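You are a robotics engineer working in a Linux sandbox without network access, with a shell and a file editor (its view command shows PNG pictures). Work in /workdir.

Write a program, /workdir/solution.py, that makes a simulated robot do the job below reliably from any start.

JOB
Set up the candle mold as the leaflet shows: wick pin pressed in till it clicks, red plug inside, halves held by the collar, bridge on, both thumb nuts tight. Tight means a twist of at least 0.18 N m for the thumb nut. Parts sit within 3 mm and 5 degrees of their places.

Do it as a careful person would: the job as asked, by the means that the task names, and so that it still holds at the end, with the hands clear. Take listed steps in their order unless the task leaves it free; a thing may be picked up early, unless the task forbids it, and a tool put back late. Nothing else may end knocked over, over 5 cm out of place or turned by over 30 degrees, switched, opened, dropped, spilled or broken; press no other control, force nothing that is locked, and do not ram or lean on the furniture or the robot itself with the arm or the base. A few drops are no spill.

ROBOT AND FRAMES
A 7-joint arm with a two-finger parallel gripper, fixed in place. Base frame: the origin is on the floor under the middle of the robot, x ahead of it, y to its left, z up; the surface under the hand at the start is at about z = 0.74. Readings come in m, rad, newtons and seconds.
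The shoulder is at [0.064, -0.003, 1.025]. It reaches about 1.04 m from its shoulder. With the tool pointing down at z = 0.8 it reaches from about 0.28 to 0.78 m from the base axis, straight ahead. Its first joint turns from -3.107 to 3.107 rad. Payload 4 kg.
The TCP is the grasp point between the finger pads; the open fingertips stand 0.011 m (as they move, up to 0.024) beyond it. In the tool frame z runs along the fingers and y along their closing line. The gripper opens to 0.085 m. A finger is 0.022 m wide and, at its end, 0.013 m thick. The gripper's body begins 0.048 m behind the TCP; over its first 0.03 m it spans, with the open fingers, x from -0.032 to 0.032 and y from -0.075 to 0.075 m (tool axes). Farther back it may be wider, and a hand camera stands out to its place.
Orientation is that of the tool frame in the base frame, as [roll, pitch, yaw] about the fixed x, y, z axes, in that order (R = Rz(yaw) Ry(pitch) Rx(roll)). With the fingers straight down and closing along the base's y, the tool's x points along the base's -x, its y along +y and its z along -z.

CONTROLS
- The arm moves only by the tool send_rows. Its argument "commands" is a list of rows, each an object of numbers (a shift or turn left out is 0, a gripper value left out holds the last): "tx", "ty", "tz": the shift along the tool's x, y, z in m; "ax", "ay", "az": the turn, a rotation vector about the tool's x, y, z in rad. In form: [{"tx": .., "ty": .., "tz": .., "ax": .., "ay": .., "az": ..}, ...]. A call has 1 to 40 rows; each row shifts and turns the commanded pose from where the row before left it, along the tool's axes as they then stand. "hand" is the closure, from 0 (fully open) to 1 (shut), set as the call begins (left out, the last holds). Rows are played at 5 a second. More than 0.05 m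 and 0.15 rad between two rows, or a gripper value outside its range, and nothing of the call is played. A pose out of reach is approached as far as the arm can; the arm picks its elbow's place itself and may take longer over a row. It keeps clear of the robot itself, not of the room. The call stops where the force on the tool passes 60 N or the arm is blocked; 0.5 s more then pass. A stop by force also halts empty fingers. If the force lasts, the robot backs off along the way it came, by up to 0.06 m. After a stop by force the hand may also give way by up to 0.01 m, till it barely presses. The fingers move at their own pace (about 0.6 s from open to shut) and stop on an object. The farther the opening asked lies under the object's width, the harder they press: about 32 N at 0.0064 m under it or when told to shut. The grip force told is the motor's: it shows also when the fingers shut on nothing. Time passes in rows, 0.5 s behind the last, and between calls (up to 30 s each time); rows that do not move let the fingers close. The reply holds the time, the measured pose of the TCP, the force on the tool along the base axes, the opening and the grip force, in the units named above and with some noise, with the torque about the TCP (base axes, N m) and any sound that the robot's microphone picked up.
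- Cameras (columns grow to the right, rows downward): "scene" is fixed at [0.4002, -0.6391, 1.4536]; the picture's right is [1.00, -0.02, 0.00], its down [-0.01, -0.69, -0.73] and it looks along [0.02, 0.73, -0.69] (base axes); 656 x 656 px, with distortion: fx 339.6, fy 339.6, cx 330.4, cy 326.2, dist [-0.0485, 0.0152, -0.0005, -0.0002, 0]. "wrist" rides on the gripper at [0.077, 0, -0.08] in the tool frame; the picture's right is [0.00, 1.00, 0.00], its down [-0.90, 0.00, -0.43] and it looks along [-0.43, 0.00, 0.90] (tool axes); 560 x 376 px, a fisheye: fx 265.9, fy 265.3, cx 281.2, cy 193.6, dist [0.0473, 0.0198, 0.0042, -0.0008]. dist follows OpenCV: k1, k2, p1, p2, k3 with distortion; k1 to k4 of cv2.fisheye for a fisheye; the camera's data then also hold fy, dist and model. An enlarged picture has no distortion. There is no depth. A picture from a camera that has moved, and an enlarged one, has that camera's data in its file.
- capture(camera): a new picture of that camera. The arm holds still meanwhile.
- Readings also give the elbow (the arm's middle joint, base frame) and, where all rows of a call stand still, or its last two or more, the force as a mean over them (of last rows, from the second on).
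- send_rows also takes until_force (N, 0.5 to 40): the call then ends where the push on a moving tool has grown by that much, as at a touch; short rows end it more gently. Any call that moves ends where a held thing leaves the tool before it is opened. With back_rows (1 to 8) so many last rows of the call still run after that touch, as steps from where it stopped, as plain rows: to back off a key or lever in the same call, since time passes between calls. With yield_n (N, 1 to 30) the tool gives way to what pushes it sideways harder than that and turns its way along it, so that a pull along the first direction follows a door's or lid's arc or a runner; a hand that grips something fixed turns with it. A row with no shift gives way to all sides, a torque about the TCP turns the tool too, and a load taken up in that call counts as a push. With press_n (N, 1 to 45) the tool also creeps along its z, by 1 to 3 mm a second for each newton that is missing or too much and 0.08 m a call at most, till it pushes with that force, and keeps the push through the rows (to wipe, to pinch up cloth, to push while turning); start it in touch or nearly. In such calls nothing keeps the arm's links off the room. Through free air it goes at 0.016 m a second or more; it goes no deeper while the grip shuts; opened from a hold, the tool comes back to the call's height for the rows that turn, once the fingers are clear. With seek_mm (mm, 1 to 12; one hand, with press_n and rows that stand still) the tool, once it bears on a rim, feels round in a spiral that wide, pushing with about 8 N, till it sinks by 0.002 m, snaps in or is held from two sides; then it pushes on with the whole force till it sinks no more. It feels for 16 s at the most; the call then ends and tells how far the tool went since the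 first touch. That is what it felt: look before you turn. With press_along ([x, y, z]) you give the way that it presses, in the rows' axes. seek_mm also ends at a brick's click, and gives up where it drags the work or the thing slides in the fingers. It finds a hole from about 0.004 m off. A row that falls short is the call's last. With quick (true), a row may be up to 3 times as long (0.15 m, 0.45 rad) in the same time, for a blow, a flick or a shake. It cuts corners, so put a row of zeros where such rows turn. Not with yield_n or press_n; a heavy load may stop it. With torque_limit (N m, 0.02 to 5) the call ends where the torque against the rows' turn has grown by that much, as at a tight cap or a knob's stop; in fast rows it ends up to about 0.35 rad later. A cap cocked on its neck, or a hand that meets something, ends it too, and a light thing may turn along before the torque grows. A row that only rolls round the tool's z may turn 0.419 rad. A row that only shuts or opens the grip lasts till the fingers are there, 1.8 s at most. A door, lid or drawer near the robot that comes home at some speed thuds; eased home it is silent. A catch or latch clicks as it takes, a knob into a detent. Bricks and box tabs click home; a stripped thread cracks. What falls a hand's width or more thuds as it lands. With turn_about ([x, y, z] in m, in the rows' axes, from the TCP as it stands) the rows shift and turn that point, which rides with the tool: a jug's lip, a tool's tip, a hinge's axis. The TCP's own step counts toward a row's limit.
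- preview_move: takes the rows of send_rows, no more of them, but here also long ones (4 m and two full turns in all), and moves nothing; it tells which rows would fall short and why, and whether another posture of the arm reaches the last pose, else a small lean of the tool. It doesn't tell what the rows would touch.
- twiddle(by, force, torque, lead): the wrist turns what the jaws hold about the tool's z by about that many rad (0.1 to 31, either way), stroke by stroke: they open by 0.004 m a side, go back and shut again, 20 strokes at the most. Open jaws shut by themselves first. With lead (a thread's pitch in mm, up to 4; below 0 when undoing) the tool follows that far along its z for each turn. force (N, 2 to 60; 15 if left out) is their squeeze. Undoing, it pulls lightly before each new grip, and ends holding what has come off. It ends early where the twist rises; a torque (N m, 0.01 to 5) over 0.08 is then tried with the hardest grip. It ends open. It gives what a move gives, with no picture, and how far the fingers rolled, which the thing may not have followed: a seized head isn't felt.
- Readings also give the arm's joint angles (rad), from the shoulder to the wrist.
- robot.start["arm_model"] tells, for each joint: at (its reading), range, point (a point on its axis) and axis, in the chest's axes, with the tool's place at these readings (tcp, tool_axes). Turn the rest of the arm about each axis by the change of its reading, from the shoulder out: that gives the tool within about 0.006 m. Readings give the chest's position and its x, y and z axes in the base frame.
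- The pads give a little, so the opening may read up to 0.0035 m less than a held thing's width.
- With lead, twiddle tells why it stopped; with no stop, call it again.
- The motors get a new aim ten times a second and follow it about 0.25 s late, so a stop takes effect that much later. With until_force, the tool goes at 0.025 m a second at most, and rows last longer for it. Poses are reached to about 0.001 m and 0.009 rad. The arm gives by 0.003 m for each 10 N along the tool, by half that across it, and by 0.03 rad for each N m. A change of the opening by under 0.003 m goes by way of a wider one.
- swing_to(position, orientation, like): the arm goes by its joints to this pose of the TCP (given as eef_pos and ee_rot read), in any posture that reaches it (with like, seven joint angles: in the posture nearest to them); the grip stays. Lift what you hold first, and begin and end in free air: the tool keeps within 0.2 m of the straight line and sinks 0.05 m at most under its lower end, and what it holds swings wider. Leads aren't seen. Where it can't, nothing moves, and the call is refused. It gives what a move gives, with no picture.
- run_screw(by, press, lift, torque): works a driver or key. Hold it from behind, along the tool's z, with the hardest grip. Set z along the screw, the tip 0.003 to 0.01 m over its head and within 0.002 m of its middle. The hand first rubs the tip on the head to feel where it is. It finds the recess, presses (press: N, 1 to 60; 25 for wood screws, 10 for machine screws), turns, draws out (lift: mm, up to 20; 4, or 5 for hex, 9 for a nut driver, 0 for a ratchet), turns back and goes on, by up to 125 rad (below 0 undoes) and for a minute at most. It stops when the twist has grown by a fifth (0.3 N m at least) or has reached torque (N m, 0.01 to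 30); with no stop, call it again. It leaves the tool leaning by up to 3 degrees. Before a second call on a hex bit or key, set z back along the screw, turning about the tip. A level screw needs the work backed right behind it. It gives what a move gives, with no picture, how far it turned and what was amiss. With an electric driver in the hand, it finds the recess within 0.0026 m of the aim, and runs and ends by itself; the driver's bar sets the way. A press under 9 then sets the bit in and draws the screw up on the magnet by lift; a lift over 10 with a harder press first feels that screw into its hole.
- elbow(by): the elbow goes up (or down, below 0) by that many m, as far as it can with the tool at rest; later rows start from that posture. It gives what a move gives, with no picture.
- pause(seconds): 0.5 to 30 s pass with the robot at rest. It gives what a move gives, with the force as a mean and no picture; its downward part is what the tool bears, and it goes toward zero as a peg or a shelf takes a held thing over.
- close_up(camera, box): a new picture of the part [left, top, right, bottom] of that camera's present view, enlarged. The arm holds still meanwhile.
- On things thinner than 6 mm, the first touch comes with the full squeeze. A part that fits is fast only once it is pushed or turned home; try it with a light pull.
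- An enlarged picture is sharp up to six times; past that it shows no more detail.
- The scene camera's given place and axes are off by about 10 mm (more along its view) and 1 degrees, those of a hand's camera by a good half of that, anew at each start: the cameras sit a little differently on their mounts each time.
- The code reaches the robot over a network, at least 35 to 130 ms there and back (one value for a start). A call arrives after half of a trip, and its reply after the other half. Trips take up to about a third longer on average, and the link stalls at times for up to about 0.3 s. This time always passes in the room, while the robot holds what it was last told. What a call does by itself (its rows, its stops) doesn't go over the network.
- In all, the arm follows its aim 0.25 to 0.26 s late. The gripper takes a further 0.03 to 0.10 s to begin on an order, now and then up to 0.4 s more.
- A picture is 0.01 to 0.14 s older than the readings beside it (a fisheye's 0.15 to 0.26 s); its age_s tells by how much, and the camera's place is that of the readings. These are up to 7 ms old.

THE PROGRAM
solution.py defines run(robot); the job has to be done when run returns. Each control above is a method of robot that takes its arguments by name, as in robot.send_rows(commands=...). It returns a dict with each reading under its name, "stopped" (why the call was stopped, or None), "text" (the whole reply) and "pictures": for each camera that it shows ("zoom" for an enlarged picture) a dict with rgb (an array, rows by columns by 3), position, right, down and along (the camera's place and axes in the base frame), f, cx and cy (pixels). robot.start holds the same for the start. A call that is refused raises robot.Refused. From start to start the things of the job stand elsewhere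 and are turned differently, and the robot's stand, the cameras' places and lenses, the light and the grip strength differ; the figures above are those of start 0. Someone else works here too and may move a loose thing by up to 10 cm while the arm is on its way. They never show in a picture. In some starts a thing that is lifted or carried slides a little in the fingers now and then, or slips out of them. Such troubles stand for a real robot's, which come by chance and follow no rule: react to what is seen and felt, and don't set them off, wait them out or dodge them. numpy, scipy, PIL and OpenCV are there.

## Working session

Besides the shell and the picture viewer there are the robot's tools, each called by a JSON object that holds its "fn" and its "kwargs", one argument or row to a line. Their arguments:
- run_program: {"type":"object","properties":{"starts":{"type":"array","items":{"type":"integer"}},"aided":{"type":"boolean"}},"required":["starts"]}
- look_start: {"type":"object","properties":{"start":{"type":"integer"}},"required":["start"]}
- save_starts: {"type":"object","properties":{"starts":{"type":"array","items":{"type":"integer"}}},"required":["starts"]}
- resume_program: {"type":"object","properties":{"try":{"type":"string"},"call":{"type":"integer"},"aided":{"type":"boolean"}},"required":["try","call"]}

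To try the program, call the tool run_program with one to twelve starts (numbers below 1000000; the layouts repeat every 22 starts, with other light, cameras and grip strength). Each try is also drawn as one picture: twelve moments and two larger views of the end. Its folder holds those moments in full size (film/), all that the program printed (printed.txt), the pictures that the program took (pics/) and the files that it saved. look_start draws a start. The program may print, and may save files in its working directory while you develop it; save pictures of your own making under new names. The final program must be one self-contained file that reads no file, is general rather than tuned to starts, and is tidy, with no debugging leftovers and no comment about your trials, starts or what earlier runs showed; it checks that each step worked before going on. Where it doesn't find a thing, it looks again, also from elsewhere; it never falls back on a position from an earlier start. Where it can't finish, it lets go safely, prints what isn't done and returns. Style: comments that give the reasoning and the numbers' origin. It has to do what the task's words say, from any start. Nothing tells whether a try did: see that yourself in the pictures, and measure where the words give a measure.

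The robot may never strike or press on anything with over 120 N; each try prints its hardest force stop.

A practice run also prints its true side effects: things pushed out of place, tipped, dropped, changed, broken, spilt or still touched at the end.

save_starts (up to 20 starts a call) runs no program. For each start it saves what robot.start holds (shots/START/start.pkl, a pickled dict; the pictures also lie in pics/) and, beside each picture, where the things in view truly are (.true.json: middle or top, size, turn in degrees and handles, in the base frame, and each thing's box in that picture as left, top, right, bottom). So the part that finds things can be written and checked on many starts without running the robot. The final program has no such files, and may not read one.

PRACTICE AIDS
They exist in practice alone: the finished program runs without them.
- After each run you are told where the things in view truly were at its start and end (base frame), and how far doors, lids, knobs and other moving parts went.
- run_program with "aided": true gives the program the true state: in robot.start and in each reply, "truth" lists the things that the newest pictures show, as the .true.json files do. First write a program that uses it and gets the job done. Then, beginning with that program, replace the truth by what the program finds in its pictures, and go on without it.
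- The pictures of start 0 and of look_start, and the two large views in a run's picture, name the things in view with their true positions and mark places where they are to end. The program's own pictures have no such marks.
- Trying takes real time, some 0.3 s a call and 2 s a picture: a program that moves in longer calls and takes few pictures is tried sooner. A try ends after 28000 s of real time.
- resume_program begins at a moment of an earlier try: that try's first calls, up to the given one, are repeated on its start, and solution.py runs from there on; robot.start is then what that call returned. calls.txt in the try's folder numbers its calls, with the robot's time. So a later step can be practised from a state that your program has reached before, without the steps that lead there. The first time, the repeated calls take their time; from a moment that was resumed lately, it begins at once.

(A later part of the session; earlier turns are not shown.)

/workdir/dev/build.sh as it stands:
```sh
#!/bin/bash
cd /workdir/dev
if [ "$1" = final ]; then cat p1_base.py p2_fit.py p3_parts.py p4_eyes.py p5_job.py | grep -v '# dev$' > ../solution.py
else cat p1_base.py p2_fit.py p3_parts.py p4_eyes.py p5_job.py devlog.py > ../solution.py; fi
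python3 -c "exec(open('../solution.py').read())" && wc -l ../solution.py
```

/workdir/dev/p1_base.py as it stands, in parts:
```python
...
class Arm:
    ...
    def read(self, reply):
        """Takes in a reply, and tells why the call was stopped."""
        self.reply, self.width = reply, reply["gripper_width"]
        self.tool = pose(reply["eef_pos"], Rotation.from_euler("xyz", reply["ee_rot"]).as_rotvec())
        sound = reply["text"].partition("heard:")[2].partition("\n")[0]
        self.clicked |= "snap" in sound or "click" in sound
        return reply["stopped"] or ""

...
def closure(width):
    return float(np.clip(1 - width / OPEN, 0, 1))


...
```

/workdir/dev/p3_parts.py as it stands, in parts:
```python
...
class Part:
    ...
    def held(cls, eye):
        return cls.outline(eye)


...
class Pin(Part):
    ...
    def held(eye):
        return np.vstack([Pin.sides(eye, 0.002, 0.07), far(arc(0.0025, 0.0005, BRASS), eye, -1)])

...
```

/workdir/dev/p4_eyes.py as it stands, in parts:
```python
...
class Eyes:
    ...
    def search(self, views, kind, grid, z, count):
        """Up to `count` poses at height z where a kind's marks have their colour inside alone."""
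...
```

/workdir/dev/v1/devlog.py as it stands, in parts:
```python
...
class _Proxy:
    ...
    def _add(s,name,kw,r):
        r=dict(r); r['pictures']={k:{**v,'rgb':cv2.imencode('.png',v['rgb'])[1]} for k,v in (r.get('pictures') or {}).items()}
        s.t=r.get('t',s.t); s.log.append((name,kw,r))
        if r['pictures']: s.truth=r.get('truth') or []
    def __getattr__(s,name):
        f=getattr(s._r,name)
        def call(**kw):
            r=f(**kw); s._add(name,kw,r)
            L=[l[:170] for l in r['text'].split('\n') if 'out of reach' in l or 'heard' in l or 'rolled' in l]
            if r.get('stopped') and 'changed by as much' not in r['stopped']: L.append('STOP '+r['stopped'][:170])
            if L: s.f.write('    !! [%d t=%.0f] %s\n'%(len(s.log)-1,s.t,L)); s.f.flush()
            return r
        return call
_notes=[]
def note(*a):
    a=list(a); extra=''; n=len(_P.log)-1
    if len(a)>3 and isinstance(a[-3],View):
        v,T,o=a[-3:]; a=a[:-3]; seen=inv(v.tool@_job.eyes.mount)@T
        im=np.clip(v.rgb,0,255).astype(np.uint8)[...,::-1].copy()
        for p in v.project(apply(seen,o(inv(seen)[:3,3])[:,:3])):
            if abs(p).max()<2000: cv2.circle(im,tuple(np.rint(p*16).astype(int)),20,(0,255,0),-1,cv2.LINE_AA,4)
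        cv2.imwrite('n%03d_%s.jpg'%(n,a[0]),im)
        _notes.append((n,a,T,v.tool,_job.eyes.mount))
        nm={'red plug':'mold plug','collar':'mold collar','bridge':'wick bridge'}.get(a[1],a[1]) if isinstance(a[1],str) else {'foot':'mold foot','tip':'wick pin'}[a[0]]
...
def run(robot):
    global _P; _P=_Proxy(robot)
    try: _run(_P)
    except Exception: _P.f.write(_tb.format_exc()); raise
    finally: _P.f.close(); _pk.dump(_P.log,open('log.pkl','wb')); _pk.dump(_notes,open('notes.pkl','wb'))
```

```bash
cd /workdir/dev && sed -n 401,720p p5_job.py; cat mock2.py
```

```text
        view = self.eyes.zoom(apply(part, 0.5 * kind.height * Z), kind.size)
        spread = np.multiply(spread, [1, 1, 1, 1, 1, len(kind.turns) > 1])
        (found, share), (farther, better) = (
            self.eyes.measure([view], kind.held, part, times * spread, times * reach,
                              kind.grips[0].at[2]) for times in (1, 3))
        found, share = (farther, better) if better > share + 0.15 else (found, share)
        note("hold", kind.name, share, better, (inv(part) @ found)[:3, 3] * 1e3, np.degrees(rotvec(inv(part) @ found)), view, found, kind.held)  # dev
        if share > 0.3:
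            self.hold = inv(self.arm.tool) @ found

    def carrying(self, part):
        return part @ inv(self.hold)

    def free_spot(self, up):
        """A pose on the table near by for the held part, where the hand can take it up again."""
        kind, here = self.held.kind, self.arm.tool[:3, 3]
        tops = self.tops(self.built() + [thing for thing in self.loose if thing is not self.held])
        lying = Thing(kind, np.eye(4))
        lying.pose[:3, :3] = Rotation.align_vectors([Z], [up])[0].as_matrix()
        lying = pose(-np.r_[lying.middle()[:2], lying.cloud()[:, 2].min()]) @ lying.pose
        spots = np.array([(x, self.foot[1, 3] + y, self.table) for x in np.arange(0.44, 0.72, 0.03)
                          for y in np.arange(-0.33, 0.34, 0.03)])
        # Up to 0.67 m from the shoulder the hand comes straight down, with reach to spare.
        spots = spots[norm((spots - SHOULDER)[:, :2], axis=1) < 0.67]
        worth = np.minimum(apart(spots, tops), 0.1) - 0.05 * norm(spots - here, axis=1)
        options = []
        for k, yaw in product(np.argsort(-worth)[:20], ROUND[::3]):
            part = pose(spots[k], yaw * Z) @ lying
            tools = [pose(0.012 * Z) @ self.carrying(part)]
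            if abs(up[2]) < 0.7 and kind is not Bridge:     # next, the hand leans over its top end
                tools.append(placed(hand(np.arctan2(-part[1, 2], -part[0, 2]), FORWARD),
                                    apply(part, np.array(kind.grips[0].at)) + 0.02 * Z))
            near = tops[norm(tops - spots[k], axis=1) < 0.25]
            options.append((min(self.merit(tool, self.opening, near) for tool in tools)
                            + 0.1 * worth[k], part))
        note("spot", max(o[0] for o in options), max(options, key=lambda option: option[0])[1][:3, 3])  # dev
        return max(options, key=lambda option: option[0])[1]

    def set_down(self, up):
        """Lays the held part on a free spot, with its direction `up` pointing upward."""
        thing, spot = self.held, self.free_spot(up)
        self.travel(self.carrying(spot))
        self.sink(self.carrying(pose(0.015 * Z) @ spot))
        self.lower(0.022, force=3)
        thing.pose, self.held = spot, None
        self.arm.grip(self.opening)
        if thing.kind is Bridge and abs(up[2]) < 0.7:
            # On its side, no grip can turn it flat; one finger tips it over by its upper edge.
            self.rise(0.012)
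            self.move(self.arm.tool @ pose((0, 0.022, -0.005)), step=0.003)
        self.rise()


# ---------------------------------------------------------------- the steps of the leaflet

# Where a part meets a rim it is tried again beside the aim; most fits allow about 1 mm.
BESIDE = [0 * Z, 0 * Z, *ring(0.001, 6), *ring(0.002, 8)]


class Job(Bench):
    def present(self, seat, lowest=0.0):
        """Carries the part to above its seat on the foot. Gives the seat, turned to suit the hand."""
        tops = self.tops([Thing(Foot, self.foot), *[t for t in self.loose if t is not self.held]])
        seat = max((seat @ pose(turn=turn * Z) for turn in self.held.kind.alike),
                   key=lambda seat: self.merit(self.carrying(pose(lowest * Z) @ self.foot @ seat),
                                               self.opening, tops))
        self.check_foot(self.carrying(self.foot @ seat))
        self.travel(self.carrying(self.foot @ seat))
        self.check_hold()
        return seat

    def bring(self, seat, offset):
        """Holds the part so far off its seat, along the foot's axes."""
        goal = self.carrying(self.foot @ pose(offset) @ seat)
        if (self.arm.tool - goal)[2, 3] > 0.004:
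            self.sink(goal)
        self.settle(goal, self.hold[:3, 3])

    def height(self, seat):
        return ((self.arm.tool @ self.hold) - self.foot @ seat)[2, 3]

    def feel_in(self, seat, start, end):
        """Lowers the part from `start` to `end` above its seat, trying beside wherever it catches."""
        for shift in BESIDE:
            self.bring(seat, shift + start * Z)
            self.lower(self.height(seat) - end + 0.002)
            note("feel", self.held.kind.name, shift * 1e3, (inv(self.foot @ seat) @ self.arm.tool @ self.hold)[:3, 3] * 1e3, self.arm.reply["ft_force"])  # dev
            if self.height(seat) < end + 0.0015:
                return
            start = self.height(seat) + 0.004
            self.rise(0.004)
            self.check_hold()
        raise Setback(f"the {self.held.kind.name} doesn't go on")

    def let_go(self):
        self.loose = [thing for thing in self.loose if thing is not self.held]
        self.held = None
        self.arm.grip(self.opening)
        self.rise()

    def height_over(self, kind, seat):
        """How high two views show a part over its seat; infinite if it isn't there and upright."""
        part = self.foot @ seat
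        top = apply(part, kind.height * Z)
        self.travel(self.vantage(self.over_foot(0, 0), top), hand=0.0)
        views, fits = self.two_views(top, kind.size), []
        for lift in (0, 0.003, 0.006):      # a nut stays 6 mm up till it is turned
            fits.append(self.eyes.measure(views, kind.outline, pose(lift * Z) @ part, [
                0.001, 0.001, 0.002, 0.02, 0.02, 0.03 * (len(kind.turns) > 1)], 0.003, kind.height))
        found, share = max(fits, key=lambda each: each[1])
        off = inv(part) @ found
        note("sits", kind.name, share, apply(off, kind.height * Z) * 1e3 - kind.height * 1e3 * Z, np.degrees(rotvec(off)), views[-1], found, kind.outline)  # dev
        shift = apply(off, kind.height * Z) - kind.height * Z
        there = share > 0.4 and norm(shift[:2]) < 0.003 and norm(rotvec(off)) < np.radians(5)
        return abs(shift[2]) if there else np.inf

    def sits(self, step):
        return self.height_over(step.kind, step.seat) < (0.009 if step.kind is Nut else 0.003)

    def press_pin(self, seat):
        self.opening = 0.016
        seat = self.present(seat)
        self.bring(seat, (PIN_DEPTH + 0.012) * Z)
        self.check_hold((0.001, 0.0005, 0.001, 0.01, 0.04, 0))
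        self.arm.clicked = False
        for shift in BESIDE:
            self.bring(seat, shift + (PIN_DEPTH + 0.003) * Z)
            self.lower(0.008, force=3)
            note("pin", shift * 1e3, (inv(self.foot) @ self.arm.tool @ self.hold)[:3, 3] * 1e3, self.arm.reply["ft_force"])  # dev
            if self.height(seat) < PIN_DEPTH - 0.002:
                # It clicks at about 10 N, 2 mm short of the bottom.
                self.lower(self.height(seat) + 0.005, force=18)
                note("pressed", self.height(seat) * 1e3, self.arm.reply["ft_force"], self.arm.clicked)  # dev
                if self.arm.clicked:
                    return
                if self.height(seat) < PIN_DEPTH - 0.006:
                    break
            # Its end rests on the plate, and at a known height one picture tells where.
            tool = self.arm.tool
            self.hold = inv(tool) @ pose((PIN_DEPTH - self.height(seat)) * Z) @ tool @ self.hold
            self.check_hold((0.001, 0.0005, 0, 0.01, 0.04, 0))
            self.rise(0.003)
        raise Setback("the pin doesn't click into its hole")

    def pin_tip(self):
        """Where the tip is, in the foot's frame: the pin has play in its hole."""
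        base = self.foot @ pose(-0.005 * Z)
        self.travel(self.over_foot(0, 0) @ pose(0.02 * X), hand=0.0)
        views = self.two_views(apply(base, 0.085 * Z), 0.08)
        found, share = self.eyes.measure(views, Pin.upper_end, base, [0, 0, 0, 0.04, 0.04, 0], 0.006)
        tip = apply(inv(self.foot) @ found, (Pin.height - 0.006) * Z)
        note("tip", share, tip * 1e3, views[-1], found, Pin.upper_end)  # dev
        if share < 0.3:
            raise Setback("the pin doesn't stand in the foot")
        return tip * [1, 1, 0]

    def right_pin(self):
        """Pinches the pin's tip to the middle if it leans more than the next part's hole allows."""
        for _ in range(3):
            self.tip = self.pin_tip()
            if norm(self.tip) < 0.0013:
                break
            pinch = self.over_foot(0, 0.094 + fingertip(0.005), np.arctan2(self.tip[1], self.tip[0]))
            self.opening = 0.02
            self.travel(pinch, hand=closure(self.opening))
            self.sink(pinch)
            self.settle(pinch, 0.02 * Z)
            self.arm.grip(0)
            self.let_go()

    def slip_plug(self, seat):
        self.opening = 0.045
        seat = self.present(seat, 0.03)
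        # Over the tip first, then down the middle till the palm nears the tip; from there it slides.
        self.feel_in(pose(self.tip) @ seat, 0.108, 0.088)
        self.feel_in(seat, 0.086, 0.031)

    def stand_half(self, seat):
        self.opening = 0.054
        seat, outward = self.present(seat), seat[:3, 0]
        # It comes down nearer to the post, clear of the other half, and closes in above the plug.
        self.bring(seat, 0.011 * outward + 0.105 * Z)
        self.bring(seat, 0.011 * outward + 0.027 * Z)
        self.feel_in(pose(0.0004 * outward) @ seat, 0.027, 0)

    def slide_collar(self, seat):
        self.opening = 0.068
        self.feel_in(self.present(seat), Half.height - seat[2, 3] + 0.004, 0)

    def lay_bridge(self, seat):
        self.opening = 0.032
        self.feel_in(self.present(seat), STUDS - SHOULDERS + 0.005, 0)

    def start_nut(self, seat):
        """It drops onto the stud as far as the start of its thread, six turns above the bridge."""
        self.feel_in(self.present(seat, 0.006), 0.014, 0.006)

    def tighten(self, seat):
        """Runs a nut down its M6 thread of 1 mm pitch till the twist is well over 0.18 N m."""
        grip = Nut.grips[0]
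        self.opening = opening(grip)
        self.check_foot(self.over_foot(0, 0))
        tool = self.over_foot(seat[1, 3], seat[2, 3] + grip.at[2] - 0.008 + fingertip(grip.width))
        self.travel(tool, hand=closure(self.opening))
        self.sink(tool)
        # Six turns take four calls. The pads slip at about 0.28 N m, those of a weak grip sooner.
        for torque in [0.25] * 6 + [0.21] * 3:
            # Stroke by stroke the hand creeps up the nut, so it is set back before each call.
            self.settle(placed(levelled(self.arm.tool), tool[:3, 3]), 0.015 * Z)
            stopped = self.arm.read(self.robot.twiddle(by=11, torque=torque, lead=1.0))
            note("twist", (inv(self.foot) @ self.arm.tool)[:3, 3] * 1e3, stopped)  # dev
            if stopped:
                break
        self.let_go()
        if "torque" not in stopped:
            raise Setback("the nut doesn't come tight")
        if self.height_over(Nut, seat) > 0.002:
            raise Setback("the nut is stuck above the bridge")

    def wanted(self):
        return Counter(step.kind for step in STEPS if step.kind and step.name not in self.done)

    def do(self, step):
        if step.kind in (Plug, Bridge):
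            self.right_pin()
        if step.kind and not self.held:
            self.pick(step.kind, self.wanted()[step.kind])
        step.work(self, step.seat)
        if self.held:
            self.let_go()
            if step.kind is not Pin and not self.sits(step):
                self.unsure[step.kind] = self.foot[:3, 3]
                raise Setback(f"the {step.kind.name} isn't in its place")
        self.done[step.name] = step

    def free_hand(self):
        """Lays down what is held; else opens, as the fingers may have shut on a part in place."""
        if not self.held:
            self.let_go()
        elif self.plan.up is not None:
            self.set_down(self.plan.up)
        elif self.held.kind is Pin:         # it can't stand; turned a quarter forward, it lies
            self.set_down(np.cross(Z, self.plan.grasp[:3, 1]))
        else:
            self.set_down(Z)

    def take_stock(self, step, attempt):
        """Sees how things stand, at first and after a setback in this step."""
        if step.kind is Pin and self.arm.clicked:
            self.let_go()
            self.done[step.name] = step
        elif step.kind is Pin and self.held and self.plan.up is None:
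            return
        self.free_hand()
        if self.foot is None:
            self.unfold()
            self.calibrate()
        elif step.kind:
            # A part may have fallen into its place, or have knocked a half out of its own.
            self.check_foot(self.over_foot(0, 0))
            for other in STEPS[1:]:
                if other is step or other.kind is Half and step.kind in (Half, Collar):
                    self.done.pop(other.name, None)
                    if self.sits(other):
                        self.done[other.name] = other
        if step.kind:
            self.survey(self.wanted(), attempt)


# The seats are poses in the foot's frame: the halves' round sides face the posts, the collar rests
# on their flanges, the bridge on the posts' shoulders.
Step = namedtuple("Step", "name work kind seat")
ON_STUD = [pose((0, side * POST, SHOULDERS + Bridge.height)) for side in (1, -1)]
STEPS = [Step("press the pin in", Job.press_pin, Pin, pose(-PIN_DEPTH * Z)),
         Step("put the plug on", Job.slip_plug, Plug, pose()),
         Step("stand the first half", Job.stand_half, Half, pose(turn=np.pi / 2 * Z)),
         Step("stand the second half", Job.stand_half, Half, pose(turn=-np.pi / 2 * Z)),
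         Step("slide the collar on", Job.slide_collar, Collar, pose(0.048 * Z)),
         Step("lay the bridge on", Job.lay_bridge, Bridge, pose(SHOULDERS * Z, np.pi / 2 * Z)),
         Step("start the first nut", Job.start_nut, Nut, ON_STUD[0]),
         Step("tighten the first nut", Job.tighten, None, ON_STUD[0]),
         Step("start the second nut", Job.start_nut, Nut, ON_STUD[1]),
         Step("tighten the second nut", Job.tighten, None, ON_STUD[1]),
         Step("try the first nut again", Job.tighten, None, ON_STUD[0])]


def run(robot):
    job, setbacks, sure = Job(robot), Counter(), False
    while due := [step for step in STEPS if step.name not in job.done]:
        step = due[0]
        if setbacks[step.name] > 6:
            break
        try:
            if sure:
                note("step", step.name)  # dev
                job.do(step)
            else:
                job.take_stock(step, setbacks[step.name])
                sure = True
        except (Setback, robot.Refused) as setback:
            print(f"{step.name}: {setback}")
            note("setback", step.name, str(setback))  # dev
            setbacks[step.name] += 1
            sure = False
    try:
        job.free_hand()
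        job.travel(job.overhead(azimuth(job.arm.tool[:3, 3]), 0.48, 0.4), hand=0.0)
    except (Setback, robot.Refused) as setback:
        print(f"clear the hand: {setback}")
    print("Not done: " + "; ".join(step.name for step in due) if due else "The mold is set up.")
import time
src=open('mock.py').read(); exec(src[:src.index('for n in map(int')])
import lay
rng=np.random.default_rng(int(sys.argv[1]))
def insp(s,kind,near,known):
    t=min([t for t in s.loose if t.kind is kind],key=lambda t:norm(t.middle()-near))
    if kind is Bridge and abs(t.pose[2,2])<.7: t.pose=pose((*t.pose[:2,3],s.table),np.arctan2(t.pose[1,0],t.pose[0,0])*Z)
    if kind.flips and t.pose[2,2]<0: t.pose=t.pose@pose(kind.height*Z,np.pi*X)
    return t
Bench.inspect=insp
CASES=[(Pin,X),(Pin,X),(Pin,X),(Half,X),(Half,-X),(Half,(-.93,-.37,0)),(Nut,X),(Nut,-Z),(Nut,(.68,0,.73)),(Plug,X),(Collar,X),(Bridge,Y)]
for rep in range(int(sys.argv[2])):
  for kind,up in CASES:
    n=rng.integers(22); TR=lay.layout(n)
    if not any(t['name']=='mold foot' for t in TR): continue
    r=Fake(); job=Job(r); job.take_stock(STEPS[0],0)
    for st in STEPS:
        if st.kind is kind: break
        if st.kind: job.done[st.name]=st; job.loose.remove(next(t for t in job.loose if t.kind is st.kind))
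    th=next(t for t in job.loose if t.kind is kind)
    R=np.eye(4); R[:3,:3]=Rotation.align_vectors([Z],[up])[0].as_matrix(); 
    others=job.tops(job.built()+[t for t in job.loose if t is not th])
    while True:
        th.pose=pose((rng.uniform(.42,.82),job.foot[1,3]+rng.uniform(-.3,.3),0),rng.uniform(0,6.3)*Z)@R
        th.pose=pose((job.table-th.cloud()[:,2].min())*Z)@th.pose
        if apart(th.cloud(),others).min()>0.003 and (job.floor(th.cloud())==job.table).all(): break
    job.find=lambda k,c:[th]; LOG.clear(); t0=time.time(); d=apart(th.cloud(),others).min()
    try: job.pick(kind,1); job.tip=0*Z; st.work(job,st.seat); res='ok'
    except Setback as e: res='FAIL '+str(e)
    print(kind.name,np.round(up,1),'gap %.0f'%(d*1e3),res,'%.0fs'%(time.time()-t0),' | '.join(l.replace(kind.name,'') for l in LOG),flush=True)
```

```bash
cd /workdir/dev && cat mock.py; ls /workdir/runs | tail -15; ls /workdir/runs/019_start45; cat last.sh; cat mont.py
```

```text
import sys,json,glob,pickle
import numpy as np
np.set_printoptions(precision=3,suppress=True,linewidth=200)
LOG=[]
def note(*a):
    if a[0] in('take',): LOG.append('%s m=%.1f r=%.3f tilt=%.2f w=%.0f%s'%(a[1],a[2]*1e3,norm(a[3][:2]-SHOULDER[:2]),a[5],a[6].width*1e3,'' if a[7] is None else ' up=%s'%a[7].round(1)))
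    if a[0]=='setback': LOG.append('SETBACK m=0 '+a[2])
for f in('p1_base','p2_fit','p3_parts','p4_eyes','p5_job'): exec(open(f+'.py').read())
K={'mold plug':Plug,'mold half':Half,'mold collar':Collar,'wick bridge':Bridge,'thumb nut':Nut,'wick pin':Pin,'mold foot':Foot}
class Fake:
    Refused=ValueError
    def __init__(s): s.T=placed(hand(np.pi),np.array([.3175,.3326,.987])); s.w=.085; s.t=0; s.start=s.r()
    def r(s,**k): return {'eef_pos':s.T[:3,3],'ee_rot':Rotation.from_matrix(s.T[:3,:3]).as_euler('xyz'),'gripper_width':s.w,'stopped':None,'text':'heard: snap' if any(f.function=='press_pin' for f in inspect.stack(0)) else '','ft_force':[0,0,0],'joint angles':[azimuth(s.T[:3,3]),0,0,0,0,0,posture(s.T)[2]],**k}
    def send_rows(s,commands,hand=None,**k):
        assert 0<len(commands)<=40
        for c in commands:
            v=[c.get(n,0) for n in('tx','ty','tz','ax','ay','az')]; assert norm(v[:3])<=.05 and norm(v[3:])<=.15
            s.T=s.T@pose(v[:3],v[3:]); sp,b,j=posture(s.T); s.t+=.2
            if sp>.7345 or not .15<b<2.15 or abs(j)>3.0:
                m='  !! posture %.3f %.2f %.2f in %s'%(sp,b,j,[f.function for f in inspect.stack(0)[2:7]])
                if not LOG or LOG[-1][-30:]!=m[-30:]: LOG.append(m)
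        s.t+=.8
        if hand is not None:
            s.w=OPEN*(1-hand)
            if hand==1: s.w=next((f.frame.f_locals['plan'].grip.width for f in inspect.stack(0) if f.function=='take'),.005)
        return s.r()
    def twiddle(s,**k): return s.r(stopped='torque')
import inspect
Eyes.wide=lambda s:None; Eyes.zoom=lambda s,*a:None
Eyes.measure=lambda s,v,o,g,*a:(g,1.0); Eyes.calibrate=lambda s,v,f:(f,1.0)
def clutter(s,*a): return np.vstack([[0,0,0]]+[np.array(ring(t['size'][0]/2,12))+[*t['centre'][:2],.77] for t in TR if 'clay' in t['name']])
Eyes.clutter=clutter
def search(s,views,kind,grid,z,count):
    out=[]
    for t in TR:
        if K.get(t['name']) is kind:
            a=np.radians(t['yaw'])+(kind is Foot)*np.pi/2; out.append(pose((*t['centre'][:2],z),a*Z)@pose(-0.0115*X*(kind is Half)))
    return out
Eyes.search=search
for n in map(int,sys.argv[1:]) if sys.argv[1:] else range(22):
    import lay; TR=lay.layout(n)
    if not any(t['name']=='mold foot' for t in TR): TR.append({'name':'mold foot','yaw':-90,'centre':np.array([t['centre'] for t in TR if t['name']=='wick pin'][0])-[.069,.236,0]})
    LOG.clear(); r=Fake(); print(n,end=' '); run(r); print('   t=%.0f'%r.t,' | '.join(l for l in LOG if 'tilt=0.00' not in l and 'tilt=-0.00' not in l or float(l.split('m=')[1].split()[0])<8))
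018_start37
019_start25
019_start45
019_start46
019_start48
019_start50
019_start60
020_start61
020_start62
020_start63
020_start64
020_start65
020_start66
020_start67
020_start69
calls.txt
film
film.png
log.pkl
n031_sight.jpg
n035_sight.jpg
n042_hold.jpg
n045_foot.jpg
n052_hold.jpg
n058_hold.jpg
n070_tip.jpg
n084_tip.jpg
n086_sight.jpg
n090_sight.jpg
n108_tip.jpg
n110_sight.jpg
n115_sight.jpg
n122_hold.jpg
n125_foot.jpg
n127_hold.jpg
n136_confirm.jpg
n138_sight.jpg
n142_sight.jpg
n149_hold.jpg
n152_foot.jpg
n154_hold.jpg
n164_confirm.jpg
n166_sight.jpg
n171_sight.jpg
n183_sight.jpg
n187_sight.jpg
n193_hold.jpg
n196_foot.jpg
n198_hold.jpg
n208_confirm.jpg
n210_sight.jpg
n214_sight.jpg
n220_hold.jpg
n223_foot.jpg
n225_hold.jpg
n232_confirm.jpg
n238_tip.jpg
n252_tip.jpg
n263_tip.jpg
n265_sight.jpg
n270_sight.jpg
n276_hold.jpg
n279_foot.jpg
n282_hold.jpg
n289_confirm.jpg
n292_sight.jpg
n296_sight.jpg
n302_hold.jpg
n305_foot.jpg
n307_hold.jpg
n317_confirm.jpg
n319_sight.jpg
n323_sight.jpg
n328_hold.jpg
n331_foot.jpg
n333_hold.jpg
n344_confirm.jpg
notes.pkl
notes.txt
pics
printed.txt
solution.py
#!/bin/bash
# usage: last.sh cols size  -> montage of the last run's zooms
cd /workdir; d=$(ls -d runs/* | tail -1); echo $d; date; tail -1 $d/calls.txt; cd $d/pics; python3 /workdir/dev/mont.py $1 $2 $(ls *zoom.png)
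import sys,glob
from PIL import Image, ImageDraw
def mont(fs,cols=3,out='/tmp/m.png',size=None):
    ims=[Image.open(f).convert('RGB') if isinstance(f,str) else Image.fromarray(f) for f in fs]
    if size: 
        for i in ims: i.thumbnail((size,size),Image.LANCZOS)
    W=max(i.width for i in ims);H=max(i.height for i in ims)
    cols=min(cols,len(ims))
    im=Image.new('RGB',(W*cols,H*((len(ims)+cols-1)//cols)))
    for k,i in enumerate(ims):
        im.paste(i,(W*(k%cols),H*(k//cols)))
        if isinstance(fs[k],str): ImageDraw.Draw(im).text((W*(k%cols)+3,H*(k//cols)+3),fs[k].split('/')[-1],fill=(255,0,255))
    im.save(out)
if __name__=='__main__':
    a=sys.argv[1:]; cols=int(a[0]); size=int(a[1]) or None
    mont(a[2:],cols,size=size)
```

```bash
cd /workdir/dev && python3 - <<'E'
s=open('devlog.py').read()
s=s.replace("""        def call(**kw):
            r=f(**kw); s._add(name,kw,r)
""","""        def call(**kw):
            if name=='send_rows' and _INJ and _job.held and len(kw['commands'][0])>1:
                for inj in _INJ:
                    if inj[0]==_job.held.kind.name:
                        if inj[1] in [q.name for q in _tb.extract_stack()]: inj[2]-=1
                        if inj[2]<0:
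                            _INJ.remove(inj); k=max(1,int(len(kw['commands'])*inj[3])); k2={**kw,'commands':kw['commands'][:k]}
                            r=f(**k2); s._add(name,k2,r)
                            if r['stopped'] and 'left the tool' in r['stopped']: return r
                            s.f.write('    ## drop %s at %s\\n'%(inj,np.round(r['eef_pos'],3)))
                            for k2 in (dict(commands=[{'tx':0.}]*2,hand=closure(r['gripper_width']+.012)),dict(commands=[{'tx':0.}]*4,hand=1.0)):
                                r=f(**k2); s._add(name,k2,r)
                            return {**r,'stopped':'the held thing left the tool'} if r['gripper_width']<.002 else r
                        break
            r=f(**kw); s._add(name,kw,r)
""")
s=s.replace("_P=None\n","_P=None; _INJ=[]\n")
s=s.replace("""    global _P; _P=_Proxy(robot)
""","""    global _P; _P=_Proxy(robot)
    _scenario(np.random.default_rng(int(robot.start['pictures']['wrist']['rgb'].astype(np.int64).sum()) if robot.start.get('pictures') else 0))
""")
open('devlog.py','w').write(s)
E
cat > scen.py <<'E'
def _scenario(rng):
    pass
E
sed -i 's/p5_job.py devlog.py >/p5_job.py devlog.py scen.py >/' build.sh && ./build.sh
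cat > sum.py <<'E'
import sys,glob,re
# usage: sum.py run [pattern]
pat=sys.argv[2] if len(sys.argv)>2 else 'setback|## |located|STOP|Traceback|Error'
for d in sorted(glob.glob('/workdir/runs/%s*'%sys.argv[1])):
    print('==',d.split('/')[-1],open(d+'/calls.txt').read().strip().split('\n')[-1][:40],'|',open(d+'/printed.txt').read().strip().split('\n')[-1][:150])
    try:
        for l in open(d+'/notes.txt'):
            if re.search(pat,l): print('  ',l.strip()[:190])
    except FileNotFoundError: pass
E
```

```text
1565 ../solution.py
```

{"fn": "run_program", "kwargs": {
  "starts": [25,48],
  "aided": true
}}

```text
start 25: the program ran to its end; ended at 901 s after 377 calls; force stops 0; side effects: none; picture: runs/021_start25/film.png
truly, at the start (base frame, m): mold plug middle [0.552, 0.412, 0.749], turned 154.0 degrees; mold half middle [0.494, 0.286, 0.78], turned 32.0 degrees; mold half middle [0.681, 0.083, 0.78], turned -134.0 degrees; mold collar middle [0.554, 0.149, 0.749], turned 159.0 degrees; wick bridge middle [0.77, 0.042, 0.746], turned -87.0 degrees; wick pin middle [0.759, 0.456, 0.804], turned 180.0 degrees; thumb nut middle [0.643, -0.007, 0.748], turned -54.0 degrees; thumb nut middle [0.702, -0.057, 0.748], turned -157.0 degrees; clay wheel bead middle [0.63, -0.185, 0.748], turned -70.0 degrees; clay ball bead middle [0.63, -0.27, 0.755], turned -70.0 degrees; clay bowl bead middle [0.72, -0.185, 0.751], turned -70.0 degrees
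truly, at the end (base frame, m): mold plug middle [0.69, 0.22, 0.765], turned 124.0 degrees; mold half middle [0.69, 0.208, 0.796], turned -90.0 degrees; mold half middle [0.69, 0.231, 0.796], turned 90.0 degrees; mold collar middle [0.69, 0.22, 0.813], turned 148.0 degrees; wick bridge middle [0.691, 0.22, 0.842], turned -90.0 degrees; wick pin middle [0.69, 0.22, 0.803], turned 100.0 degrees; thumb nut middle [0.69, 0.168, 0.856], turned -65.0 degrees; thumb nut middle [0.69, 0.272, 0.856], turned -158.0 degrees; mold foot middle [0.69, 0.22, 0.799], turned -90.0 degrees
The mold is set up.

start 48: the program ran to its end; ended at 953 s after 441 calls; force stops 0; side effects: none; picture: runs/021_start48/film.png
truly, at the start (base frame, m): mold plug middle [0.625, 0.286, 0.749], turned 128.0 degrees; mold half middle [0.861, 0.322, 0.78], turned -104.0 degrees; mold half middle [0.636, 0.146, 0.78], turned 152.0 degrees; mold collar middle [0.562, 0.003, 0.749], turned -15.0 degrees; wick bridge middle [0.763, -0.125, 0.746], turned -1.0 degrees; wick pin middle [0.809, 0.356, 0.804], turned 180.0 degrees; thumb nut middle [0.6, -0.083, 0.748], turned 32.0 degrees; thumb nut middle [0.601, -0.173, 0.748], turned -80.0 degrees; clay wheel bead middle [0.68, -0.285, 0.748], turned -70.0 degrees; clay ball bead middle [0.68, -0.37, 0.755], turned -70.0 degrees; clay bowl bead middle [0.77, -0.285, 0.751], turned -70.0 degrees; mold foot middle [0.74, 0.12, 0.799], turned -90.0 degrees; clay barrel bead middle [0.76, -0.37, 0.749], turned -70.0 degrees
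truly, at the end (base frame, m): mold plug middle [0.74, 0.12, 0.765], turned 102.0 degrees; mold half middle [0.74, 0.108, 0.796], turned -91.0 degrees; mold half middle [0.74, 0.132, 0.796], turned 90.0 degrees; mold collar middle [0.74, 0.12, 0.813], turned -15.0 degrees; wick bridge middle [0.74, 0.119, 0.842], turned 90.0 degrees; wick pin middle [0.74, 0.12, 0.802], turned 109.0 degrees; thumb nut middle [0.74, 0.068, 0.856], turned 25.0 degrees; thumb nut middle [0.74, 0.172, 0.856], turned -82.0 degrees; mold foot middle [0.74, 0.12, 0.799], turned -90.0 degrees
The mold is set up.
```

```bash
cd /workdir/dev; python3 sum.py 021 'setback|## |located|STOP|Traceback|sits|take|spot|tip|calib|pressed' | cut -c1-170
```

```text
== 021_start25 377 900.8 s send_rows | The mold is set up.
   [16 t=37] calib 0.826 [0.69 0.22 0.76] [[-0.   -0.9  -0.43  0.08] [ 1.   -0.    0.    0.  ] [-0.01 -0.43  0.9  -0.08] [ 0.    0.    0.    1.  ]]
   [28 t=54] take wick pin 0.006 [0.76 0.46 0.75] tilt -0.500 Grip(at=(0, 0, 0.0915), across=array([0., 1., 0.]), width=0.005, bonus=0.0) None
   [63 t=116] pressed -0.151 [-0.4, -0.7, 5.5] True
   [71 t=127] tip 0.967 [ -4.59   1.71 103.89] | err [ 0.  -0.5 -1.4] tilt 2.6/2
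   [82 t=140] tip 0.958 [ -0.05  -0.14 104.  ] | err [ 0.2 -0.3 -1.3] tilt 0.1/0
   [82 t=140] take red plug 0.008 [0.55 0.41 0.74] tilt 0.000 Grip(at=(0, 0, 0.015), across=array([0., 1., 0.]), width=0.037, bonus=0.0) None
   [112 t=185] sits red plug 0.867 [-0.09  0.58  1.07] [-0.11 -0.56  0.  ] | err [ 0.  -0.4  0.2] tilt 0.6/0
   [112 t=185] take mold half 0.011 [0.69 0.09 0.74] tilt 0.000 Grip(at=(0.0115, 0, 0.064), across=array([0., 1., 0.]), width=0.0457, bonus=0.003) None
   [151 t=240] sits mold half 0.627 [ 0.04 -0.31  0.38] [ 1.18 -0.19  1.12] | err [-0.2  0.4 -0.4] tilt 1.2/0
   [151 t=240] take mold half 0.007 [0.49 0.28 0.74] tilt 0.000 Grip(at=(0.0115, 0, 0.064), across=array([-0., -1., -0.]), width=0.0457, bonus=0.0) None
   [195 t=302] sits mold half 0.840 [-0.2   0.56 -0.08] [ 0.53 -0.42  0.7 ] | err [ 1.   0.1 -0.8] tilt 0.7/0
   [195 t=302] take collar 0.008 [0.55 0.15 0.74] tilt 0.000 Grip(at=(0, 0, 0.013), across=array([0., 1., 0.]), width=0.058, bonus=0.0) None
   [222 t=339] sits collar 0.475 [-0.2   0.68  0.67] [-0.98 -1.11 -0.  ] | err [ 0.4  0.2 -0.2] tilt 1.5/0
   [227 t=344] tip 0.967 [ -1.15   2.49 103.97] | err [-0.1 -0.1 -1.3] tilt 1.4/1
   [238 t=360] tip 0.950 [ -0.37   0.11 104.  ] | err [ 0.2 -0.2 -1.3] tilt 0.2/0
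   [238 t=360] take bridge 0.008 [0.77 0.04 0.74] tilt 0.000 Grip(at=(0, 0, 0.011), across=array([0., 1., 0.]), width=0.02, bonus=0.0) None
   [268 t=399] sits bridge 0.558 [ 0.23 -0.74  0.87] [ 0.16  0.02 -0.07] | err [-0.1 -0.   0. ] tilt 0.2/0
   [268 t=399] take thumb nut 0.008 [ 0.7  -0.06  0.74] tilt 0.000 Grip(at=(0, 0, 0.0135), across=array([0., 1., 0.]), width=0.0278, bonus=0.0) None
   [297 t=435] sits thumb nut 0.692 [0.32 0.41 6.88] [-0.08  0.03 -0.  ] | err [ 0.8 -0.1  0. ] tilt 0.1/0
   !! [309 t=625] ['fingers rolled: 5.149', 'STOP the twist at the wrist rose to the torque asked for']
   [316 t=637] sits thumb nut 0.908 [0.23 0.29 0.85] [-0.03 -0.15 -0.  ] | err [0.8 0.3 0. ] tilt 0.2/0
   [316 t=637] take thumb nut 0.008 [ 0.64 -0.01  0.74] tilt 0.000 Grip(at=(0, 0, 0.0135), across=array([0., 1., 0.]), width=0.0278, bonus=0.0) None
   [342 t=670] sits thumb nut 0.633 [0.12 0.02 6.98] [-0.08 -0.05 -0.  ] | err [ 0.4 -0.1  0.2] tilt 0.1/0
   !! [355 t=860] ['fingers rolled: 4.817', 'STOP the twist at the wrist rose to the torque asked for']
   [362 t=870] sits thumb nut 0.658 [ 0.27 -0.87  1.12] [-0.23  0.41 -0.  ] | err [-0.1 -0.6  0.3] tilt 0.5/0
   !! [368 t=888] ['fingers rolled: 0.035', 'STOP the twist at the wrist rose to the torque asked for']
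   [375 t=895] sits thumb nut 0.883 [ 0.11 -0.25  0.62] [-0.08 -0.02  0.  ] | err [ 0.4 -0.5 -0.2] tilt 0.1/0
== 021_start48 441 952.9 s send_rows | The mold is set up.
   [15 t=31] calib 0.880 [0.74 0.12 0.76] [[ 0.01 -0.9  -0.43  0.07] [ 1.    0.    0.02  0.  ] [-0.01 -0.43  0.9  -0.08] [ 0.    0.    0.    1.  ]]
   [27 t=47] take wick pin 0.006 [0.81 0.36 0.75] tilt -0.500 Grip(at=(0, 0, 0.0915), across=array([0., 1., 0.]), width=0.005, bonus=0.0) None
   [60 t=105] pressed -1.524 [-1.6, -1.0, 6.7] True
   [68 t=116] tip 0.983 [ -4.37   1.92 103.9 ] | err [ 0.3 -0.3 -0.2] tilt 2.5/2
   [83 t=133] tip 0.933 [  0.4   -0.03 104.  ] | err [ 0.6 -0.2 -1.1] tilt 0.2/0
   [83 t=133] take red plug 0.008 [0.63 0.29 0.74] tilt 0.000 Grip(at=(0, 0, 0.015), across=array([0., 1., 0.]), width=0.037, bonus=0.0) None
   [119 t=182] sits red plug 0.585 [ 0.53 -0.4   1.01] [ 0.14 -0.07  0.  ] | err [0.3 0.3 0.4] tilt 0.2/0
   [119 t=182] take mold half 0.010 [0.65 0.14 0.74] tilt 0.000 Grip(at=(0.0115, 0, 0.064), across=array([0., 1., 0.]), width=0.0457, bonus=0.003) None
   [155 t=234] sits mold half 0.799 [-0.88  0.36  1.04] [-0.54 -0.29  0.97] | err [ 0.1 -0.2  0.5] tilt 0.6/0
   [155 t=234] take mold half -0.002 [0.86 0.33 0.74] tilt 0.600 Grip(at=(np.float64(0.009491359571461301), np.float64(-0.006493388444042907), 0.064), across=array([0.56,
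   [171 t=255] spot 0.016 [0.65 0.31 0.74]
   [177 t=270] take mold half 0.011 [0.65 0.31 0.74] tilt 0.000 Grip(at=(0.0115, 0, 0.064), across=array([0., 1., 0.]), width=0.0457, bonus=0.003) None
   [240 t=341] sits mold half 0.852 [-0.13 -0.25  0.54] [-0.33 -0.59 -0.02] | err [-0.3 -0.2  0. ] tilt 0.7/0
   [240 t=341] take collar 0.008 [0.56 0.   0.74] tilt 0.000 Grip(at=(0, 0, 0.013), across=array([0., 1., 0.]), width=0.058, bonus=0.0) None
   [268 t=379] sits collar 0.530 [-0.26  0.68  1.02] [ 1.39 -0.96  0.  ] | err [-0.  -0.4  0.4] tilt 1.7/0
   [273 t=384] tip 0.867 [ -0.49  -2.72 103.97] | err [-0.1 -0.6 -1.1] tilt 1.5/0
   [288 t=405] tip 0.958 [  0.28  -0.1  104.  ] | err [ 0.2 -0.3 -0.1] tilt 0.2/0
   [288 t=405] take bridge 0.007 [ 0.76 -0.12  0.74] tilt 0.000 Grip(at=(0, 0, 0.011), across=array([0., 1., 0.]), width=0.02, bonus=0.0) None
   [319 t=446] sits bridge 0.651 [-0.07  0.85  1.31] [ 0.65 -0.09 -0.07] | err [-0.7  0.4  0.7] tilt 0.7/0
   [319 t=446] take thumb nut 0.008 [ 0.6  -0.17  0.74] tilt 0.000 Grip(at=(0, 0, 0.0135), across=array([0., 1., 0.]), width=0.0278, bonus=0.0) None
   [350 t=484] sits thumb nut 0.950 [-0.37  0.19  7.16] [-1.19 -0.23 -0.  ] | err [ 0.2 -0.5  0.5] tilt 1.2/0
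   !! [365 t=673] ['fingers rolled: 4.922', 'STOP the twist at the wrist rose to the torque asked for']
   [372 t=684] sits thumb nut 0.958 [0.17 0.69 0.51] [-0.49 -0.26  0.  ] | err [ 0.1  0.1 -0.1] tilt 0.6/0
   [372 t=684] take thumb nut 0.008 [ 0.6  -0.08  0.74] tilt 0.000 Grip(at=(0, 0, 0.0135), across=array([0., 1., 0.]), width=0.0278, bonus=0.0) None
   [401 t=718] sits thumb nut 0.742 [-0.24  0.25  7.18] [-0.64 -0.55 -0.  ] | err [0.  0.  0.6] tilt 0.8/0
   !! [419 t=912] ['fingers rolled: 4.817', 'STOP the twist at the wrist rose to the torque asked for']
   [426 t=922] sits thumb nut 0.917 [0.15 0.03 1.54] [-0.95 -1.25  0.  ] | err [ 0.4 -0.2  0.9] tilt 1.6/0
   !! [432 t=940] ['fingers rolled: 0.035', 'STOP the twist at the wrist rose to the torque asked for']
   [439 t=947] sits thumb nut 0.850 [-0.09  0.92  1.52] [0.21 0.4  0.  ] | err [-0.2  0.2  0.9] tilt 0.5/0
```

```bash
cd /workdir/runs/021_start48 && awk -F'[][ ]' '$2>=155 && $2<=240' notes.txt | cut -c1-200; python3 /workdir/dev/mont.py 4 400 ../021_start25/*222_sits.jpg *268_sits.jpg *119_sits.jpg ../021_start25/*268_sits.jpg ../021_start25/*151_sits.jpg *240_sits.jpg ../021_start25/*342_sits.jpg ../021_start25/*362_sits.jpg
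```

```text
[155 t=234] sits mold half 0.799 [-0.88  0.36  1.04] [-0.54 -0.29  0.97] | err [ 0.1 -0.2  0.5] tilt 0.6/0
[155 t=234] step stand the second half
[155 t=234] take mold half -0.002 [0.86 0.33 0.74] tilt 0.600 Grip(at=(np.float64(0.009491359571461301), np.float64(-0.006493388444042907), 0.064), across=array([0.56, 0.83, 0.  ]), width=0.0457, bonu
[157 t=238] sight mold half 0.836 [ 0.48 -1.79  0.  ] | err [ 0.3 -0.2 -0.1] tilt 0.0/0
[161 t=243] sight mold half 0.844 [-0.12  0.32  0.  ] | err [ 0.1  0.1 -0.1] tilt 0.0/0
[171 t=255] shut mold half 0.042
[171 t=255] spot 0.016 [0.65 0.31 0.74]
[177 t=270] take mold half 0.011 [0.65 0.31 0.74] tilt 0.000 Grip(at=(0.0115, 0, 0.064), across=array([0., 1., 0.]), width=0.0457, bonus=0.003) None
[179 t=273] sight mold half 0.877 [-3.94  4.3   0.  ] | err [-0.1  0.2 -0.1] tilt 0.0/0
[183 t=278] sight mold half 0.869 [-0.25  0.36  0.  ] | err [-0.4  0.6 -0.1] tilt 0.0/0
[191 t=287] shut mold half 0.046
[192 t=287] hold mold half 0.959 0.959 [ 0.78 -0.15  0.  ] [-0.    0.    0.11] | err [ 0.5 -0.2 -0.1] tilt 0.0/0
[195 t=292] foot 0.970 [-0.16 -0.34  0.  ] 0.970 | err [ 0.2 -0.4 -0.1] tilt 0.0/0
[197 t=293] hold mold half 0.967 0.967 [ 0.39 -0.02  0.08] [-0.02 -0.45 -0.01] | err [ 0.4  0.1 -0.4] tilt 0.3/0
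[209 t=310] feel mold half [0. 0. 0.] [-1.05  0.43 16.38] [-0.1, 0.6, 0.0]
[211 t=310] hold mold half 0.869 0.869 [ 0.37 -0.   -0.08] [ 0.01 -0.3   0.04] | err [-0.1 -0.3 -0.5] tilt 0.4/1
[216 t=316] feel mold half [0. 0. 0.] [-0.    0.68 16.05] [0.9, 0.4, -0.7]
[218 t=317] hold mold half 0.877 0.877 [ 0.08  0.04 -0.02] [ 0.03 -0.06  0.04] | err [-0.2 -0.1  0.2] tilt 0.3/0
[220 t=321] feel mold half [-0.87 -0.5   0.  ] [ 1.27 -0.03  4.93] [0.7, 0.8, -1.5]
[222 t=322] hold mold half 0.852 0.844 [-0.47  0.05  0.02] [ 0.04  0.43 -0.01] | err [-0.1 -0.8  0.4] tilt 0.4/1
[226 t=327] feel mold half [ 0. -1.  0.] [0.99 0.05 5.1 ] [-0.4, 1.7, -0.8]
[228 t=327] hold mold half 0.861 0.861 [-0.11  0.01 -0.01] [ 0.01  0.12 -0.03] | err [ 0.6 -1.   0. ] tilt 0.3/1
[232 t=333] feel mold half [ 0.87 -0.5   0.  ] [0.69 0.11 0.49] [-0.4, -0.5, 1.3]
[240 t=341] sits mold half 0.852 [-0.13 -0.25  0.54] [-0.33 -0.59 -0.02] | err [-0.3 -0.2  0. ] tilt 0.7/0
[240 t=341] step slide the collar on
[240 t=341] take collar 0.008 [0.56 0.   0.74] tilt 0.000 Grip(at=(0, 0, 0.013), across=array([0., 1., 0.]), width=0.058, bonus=0.0) None
```

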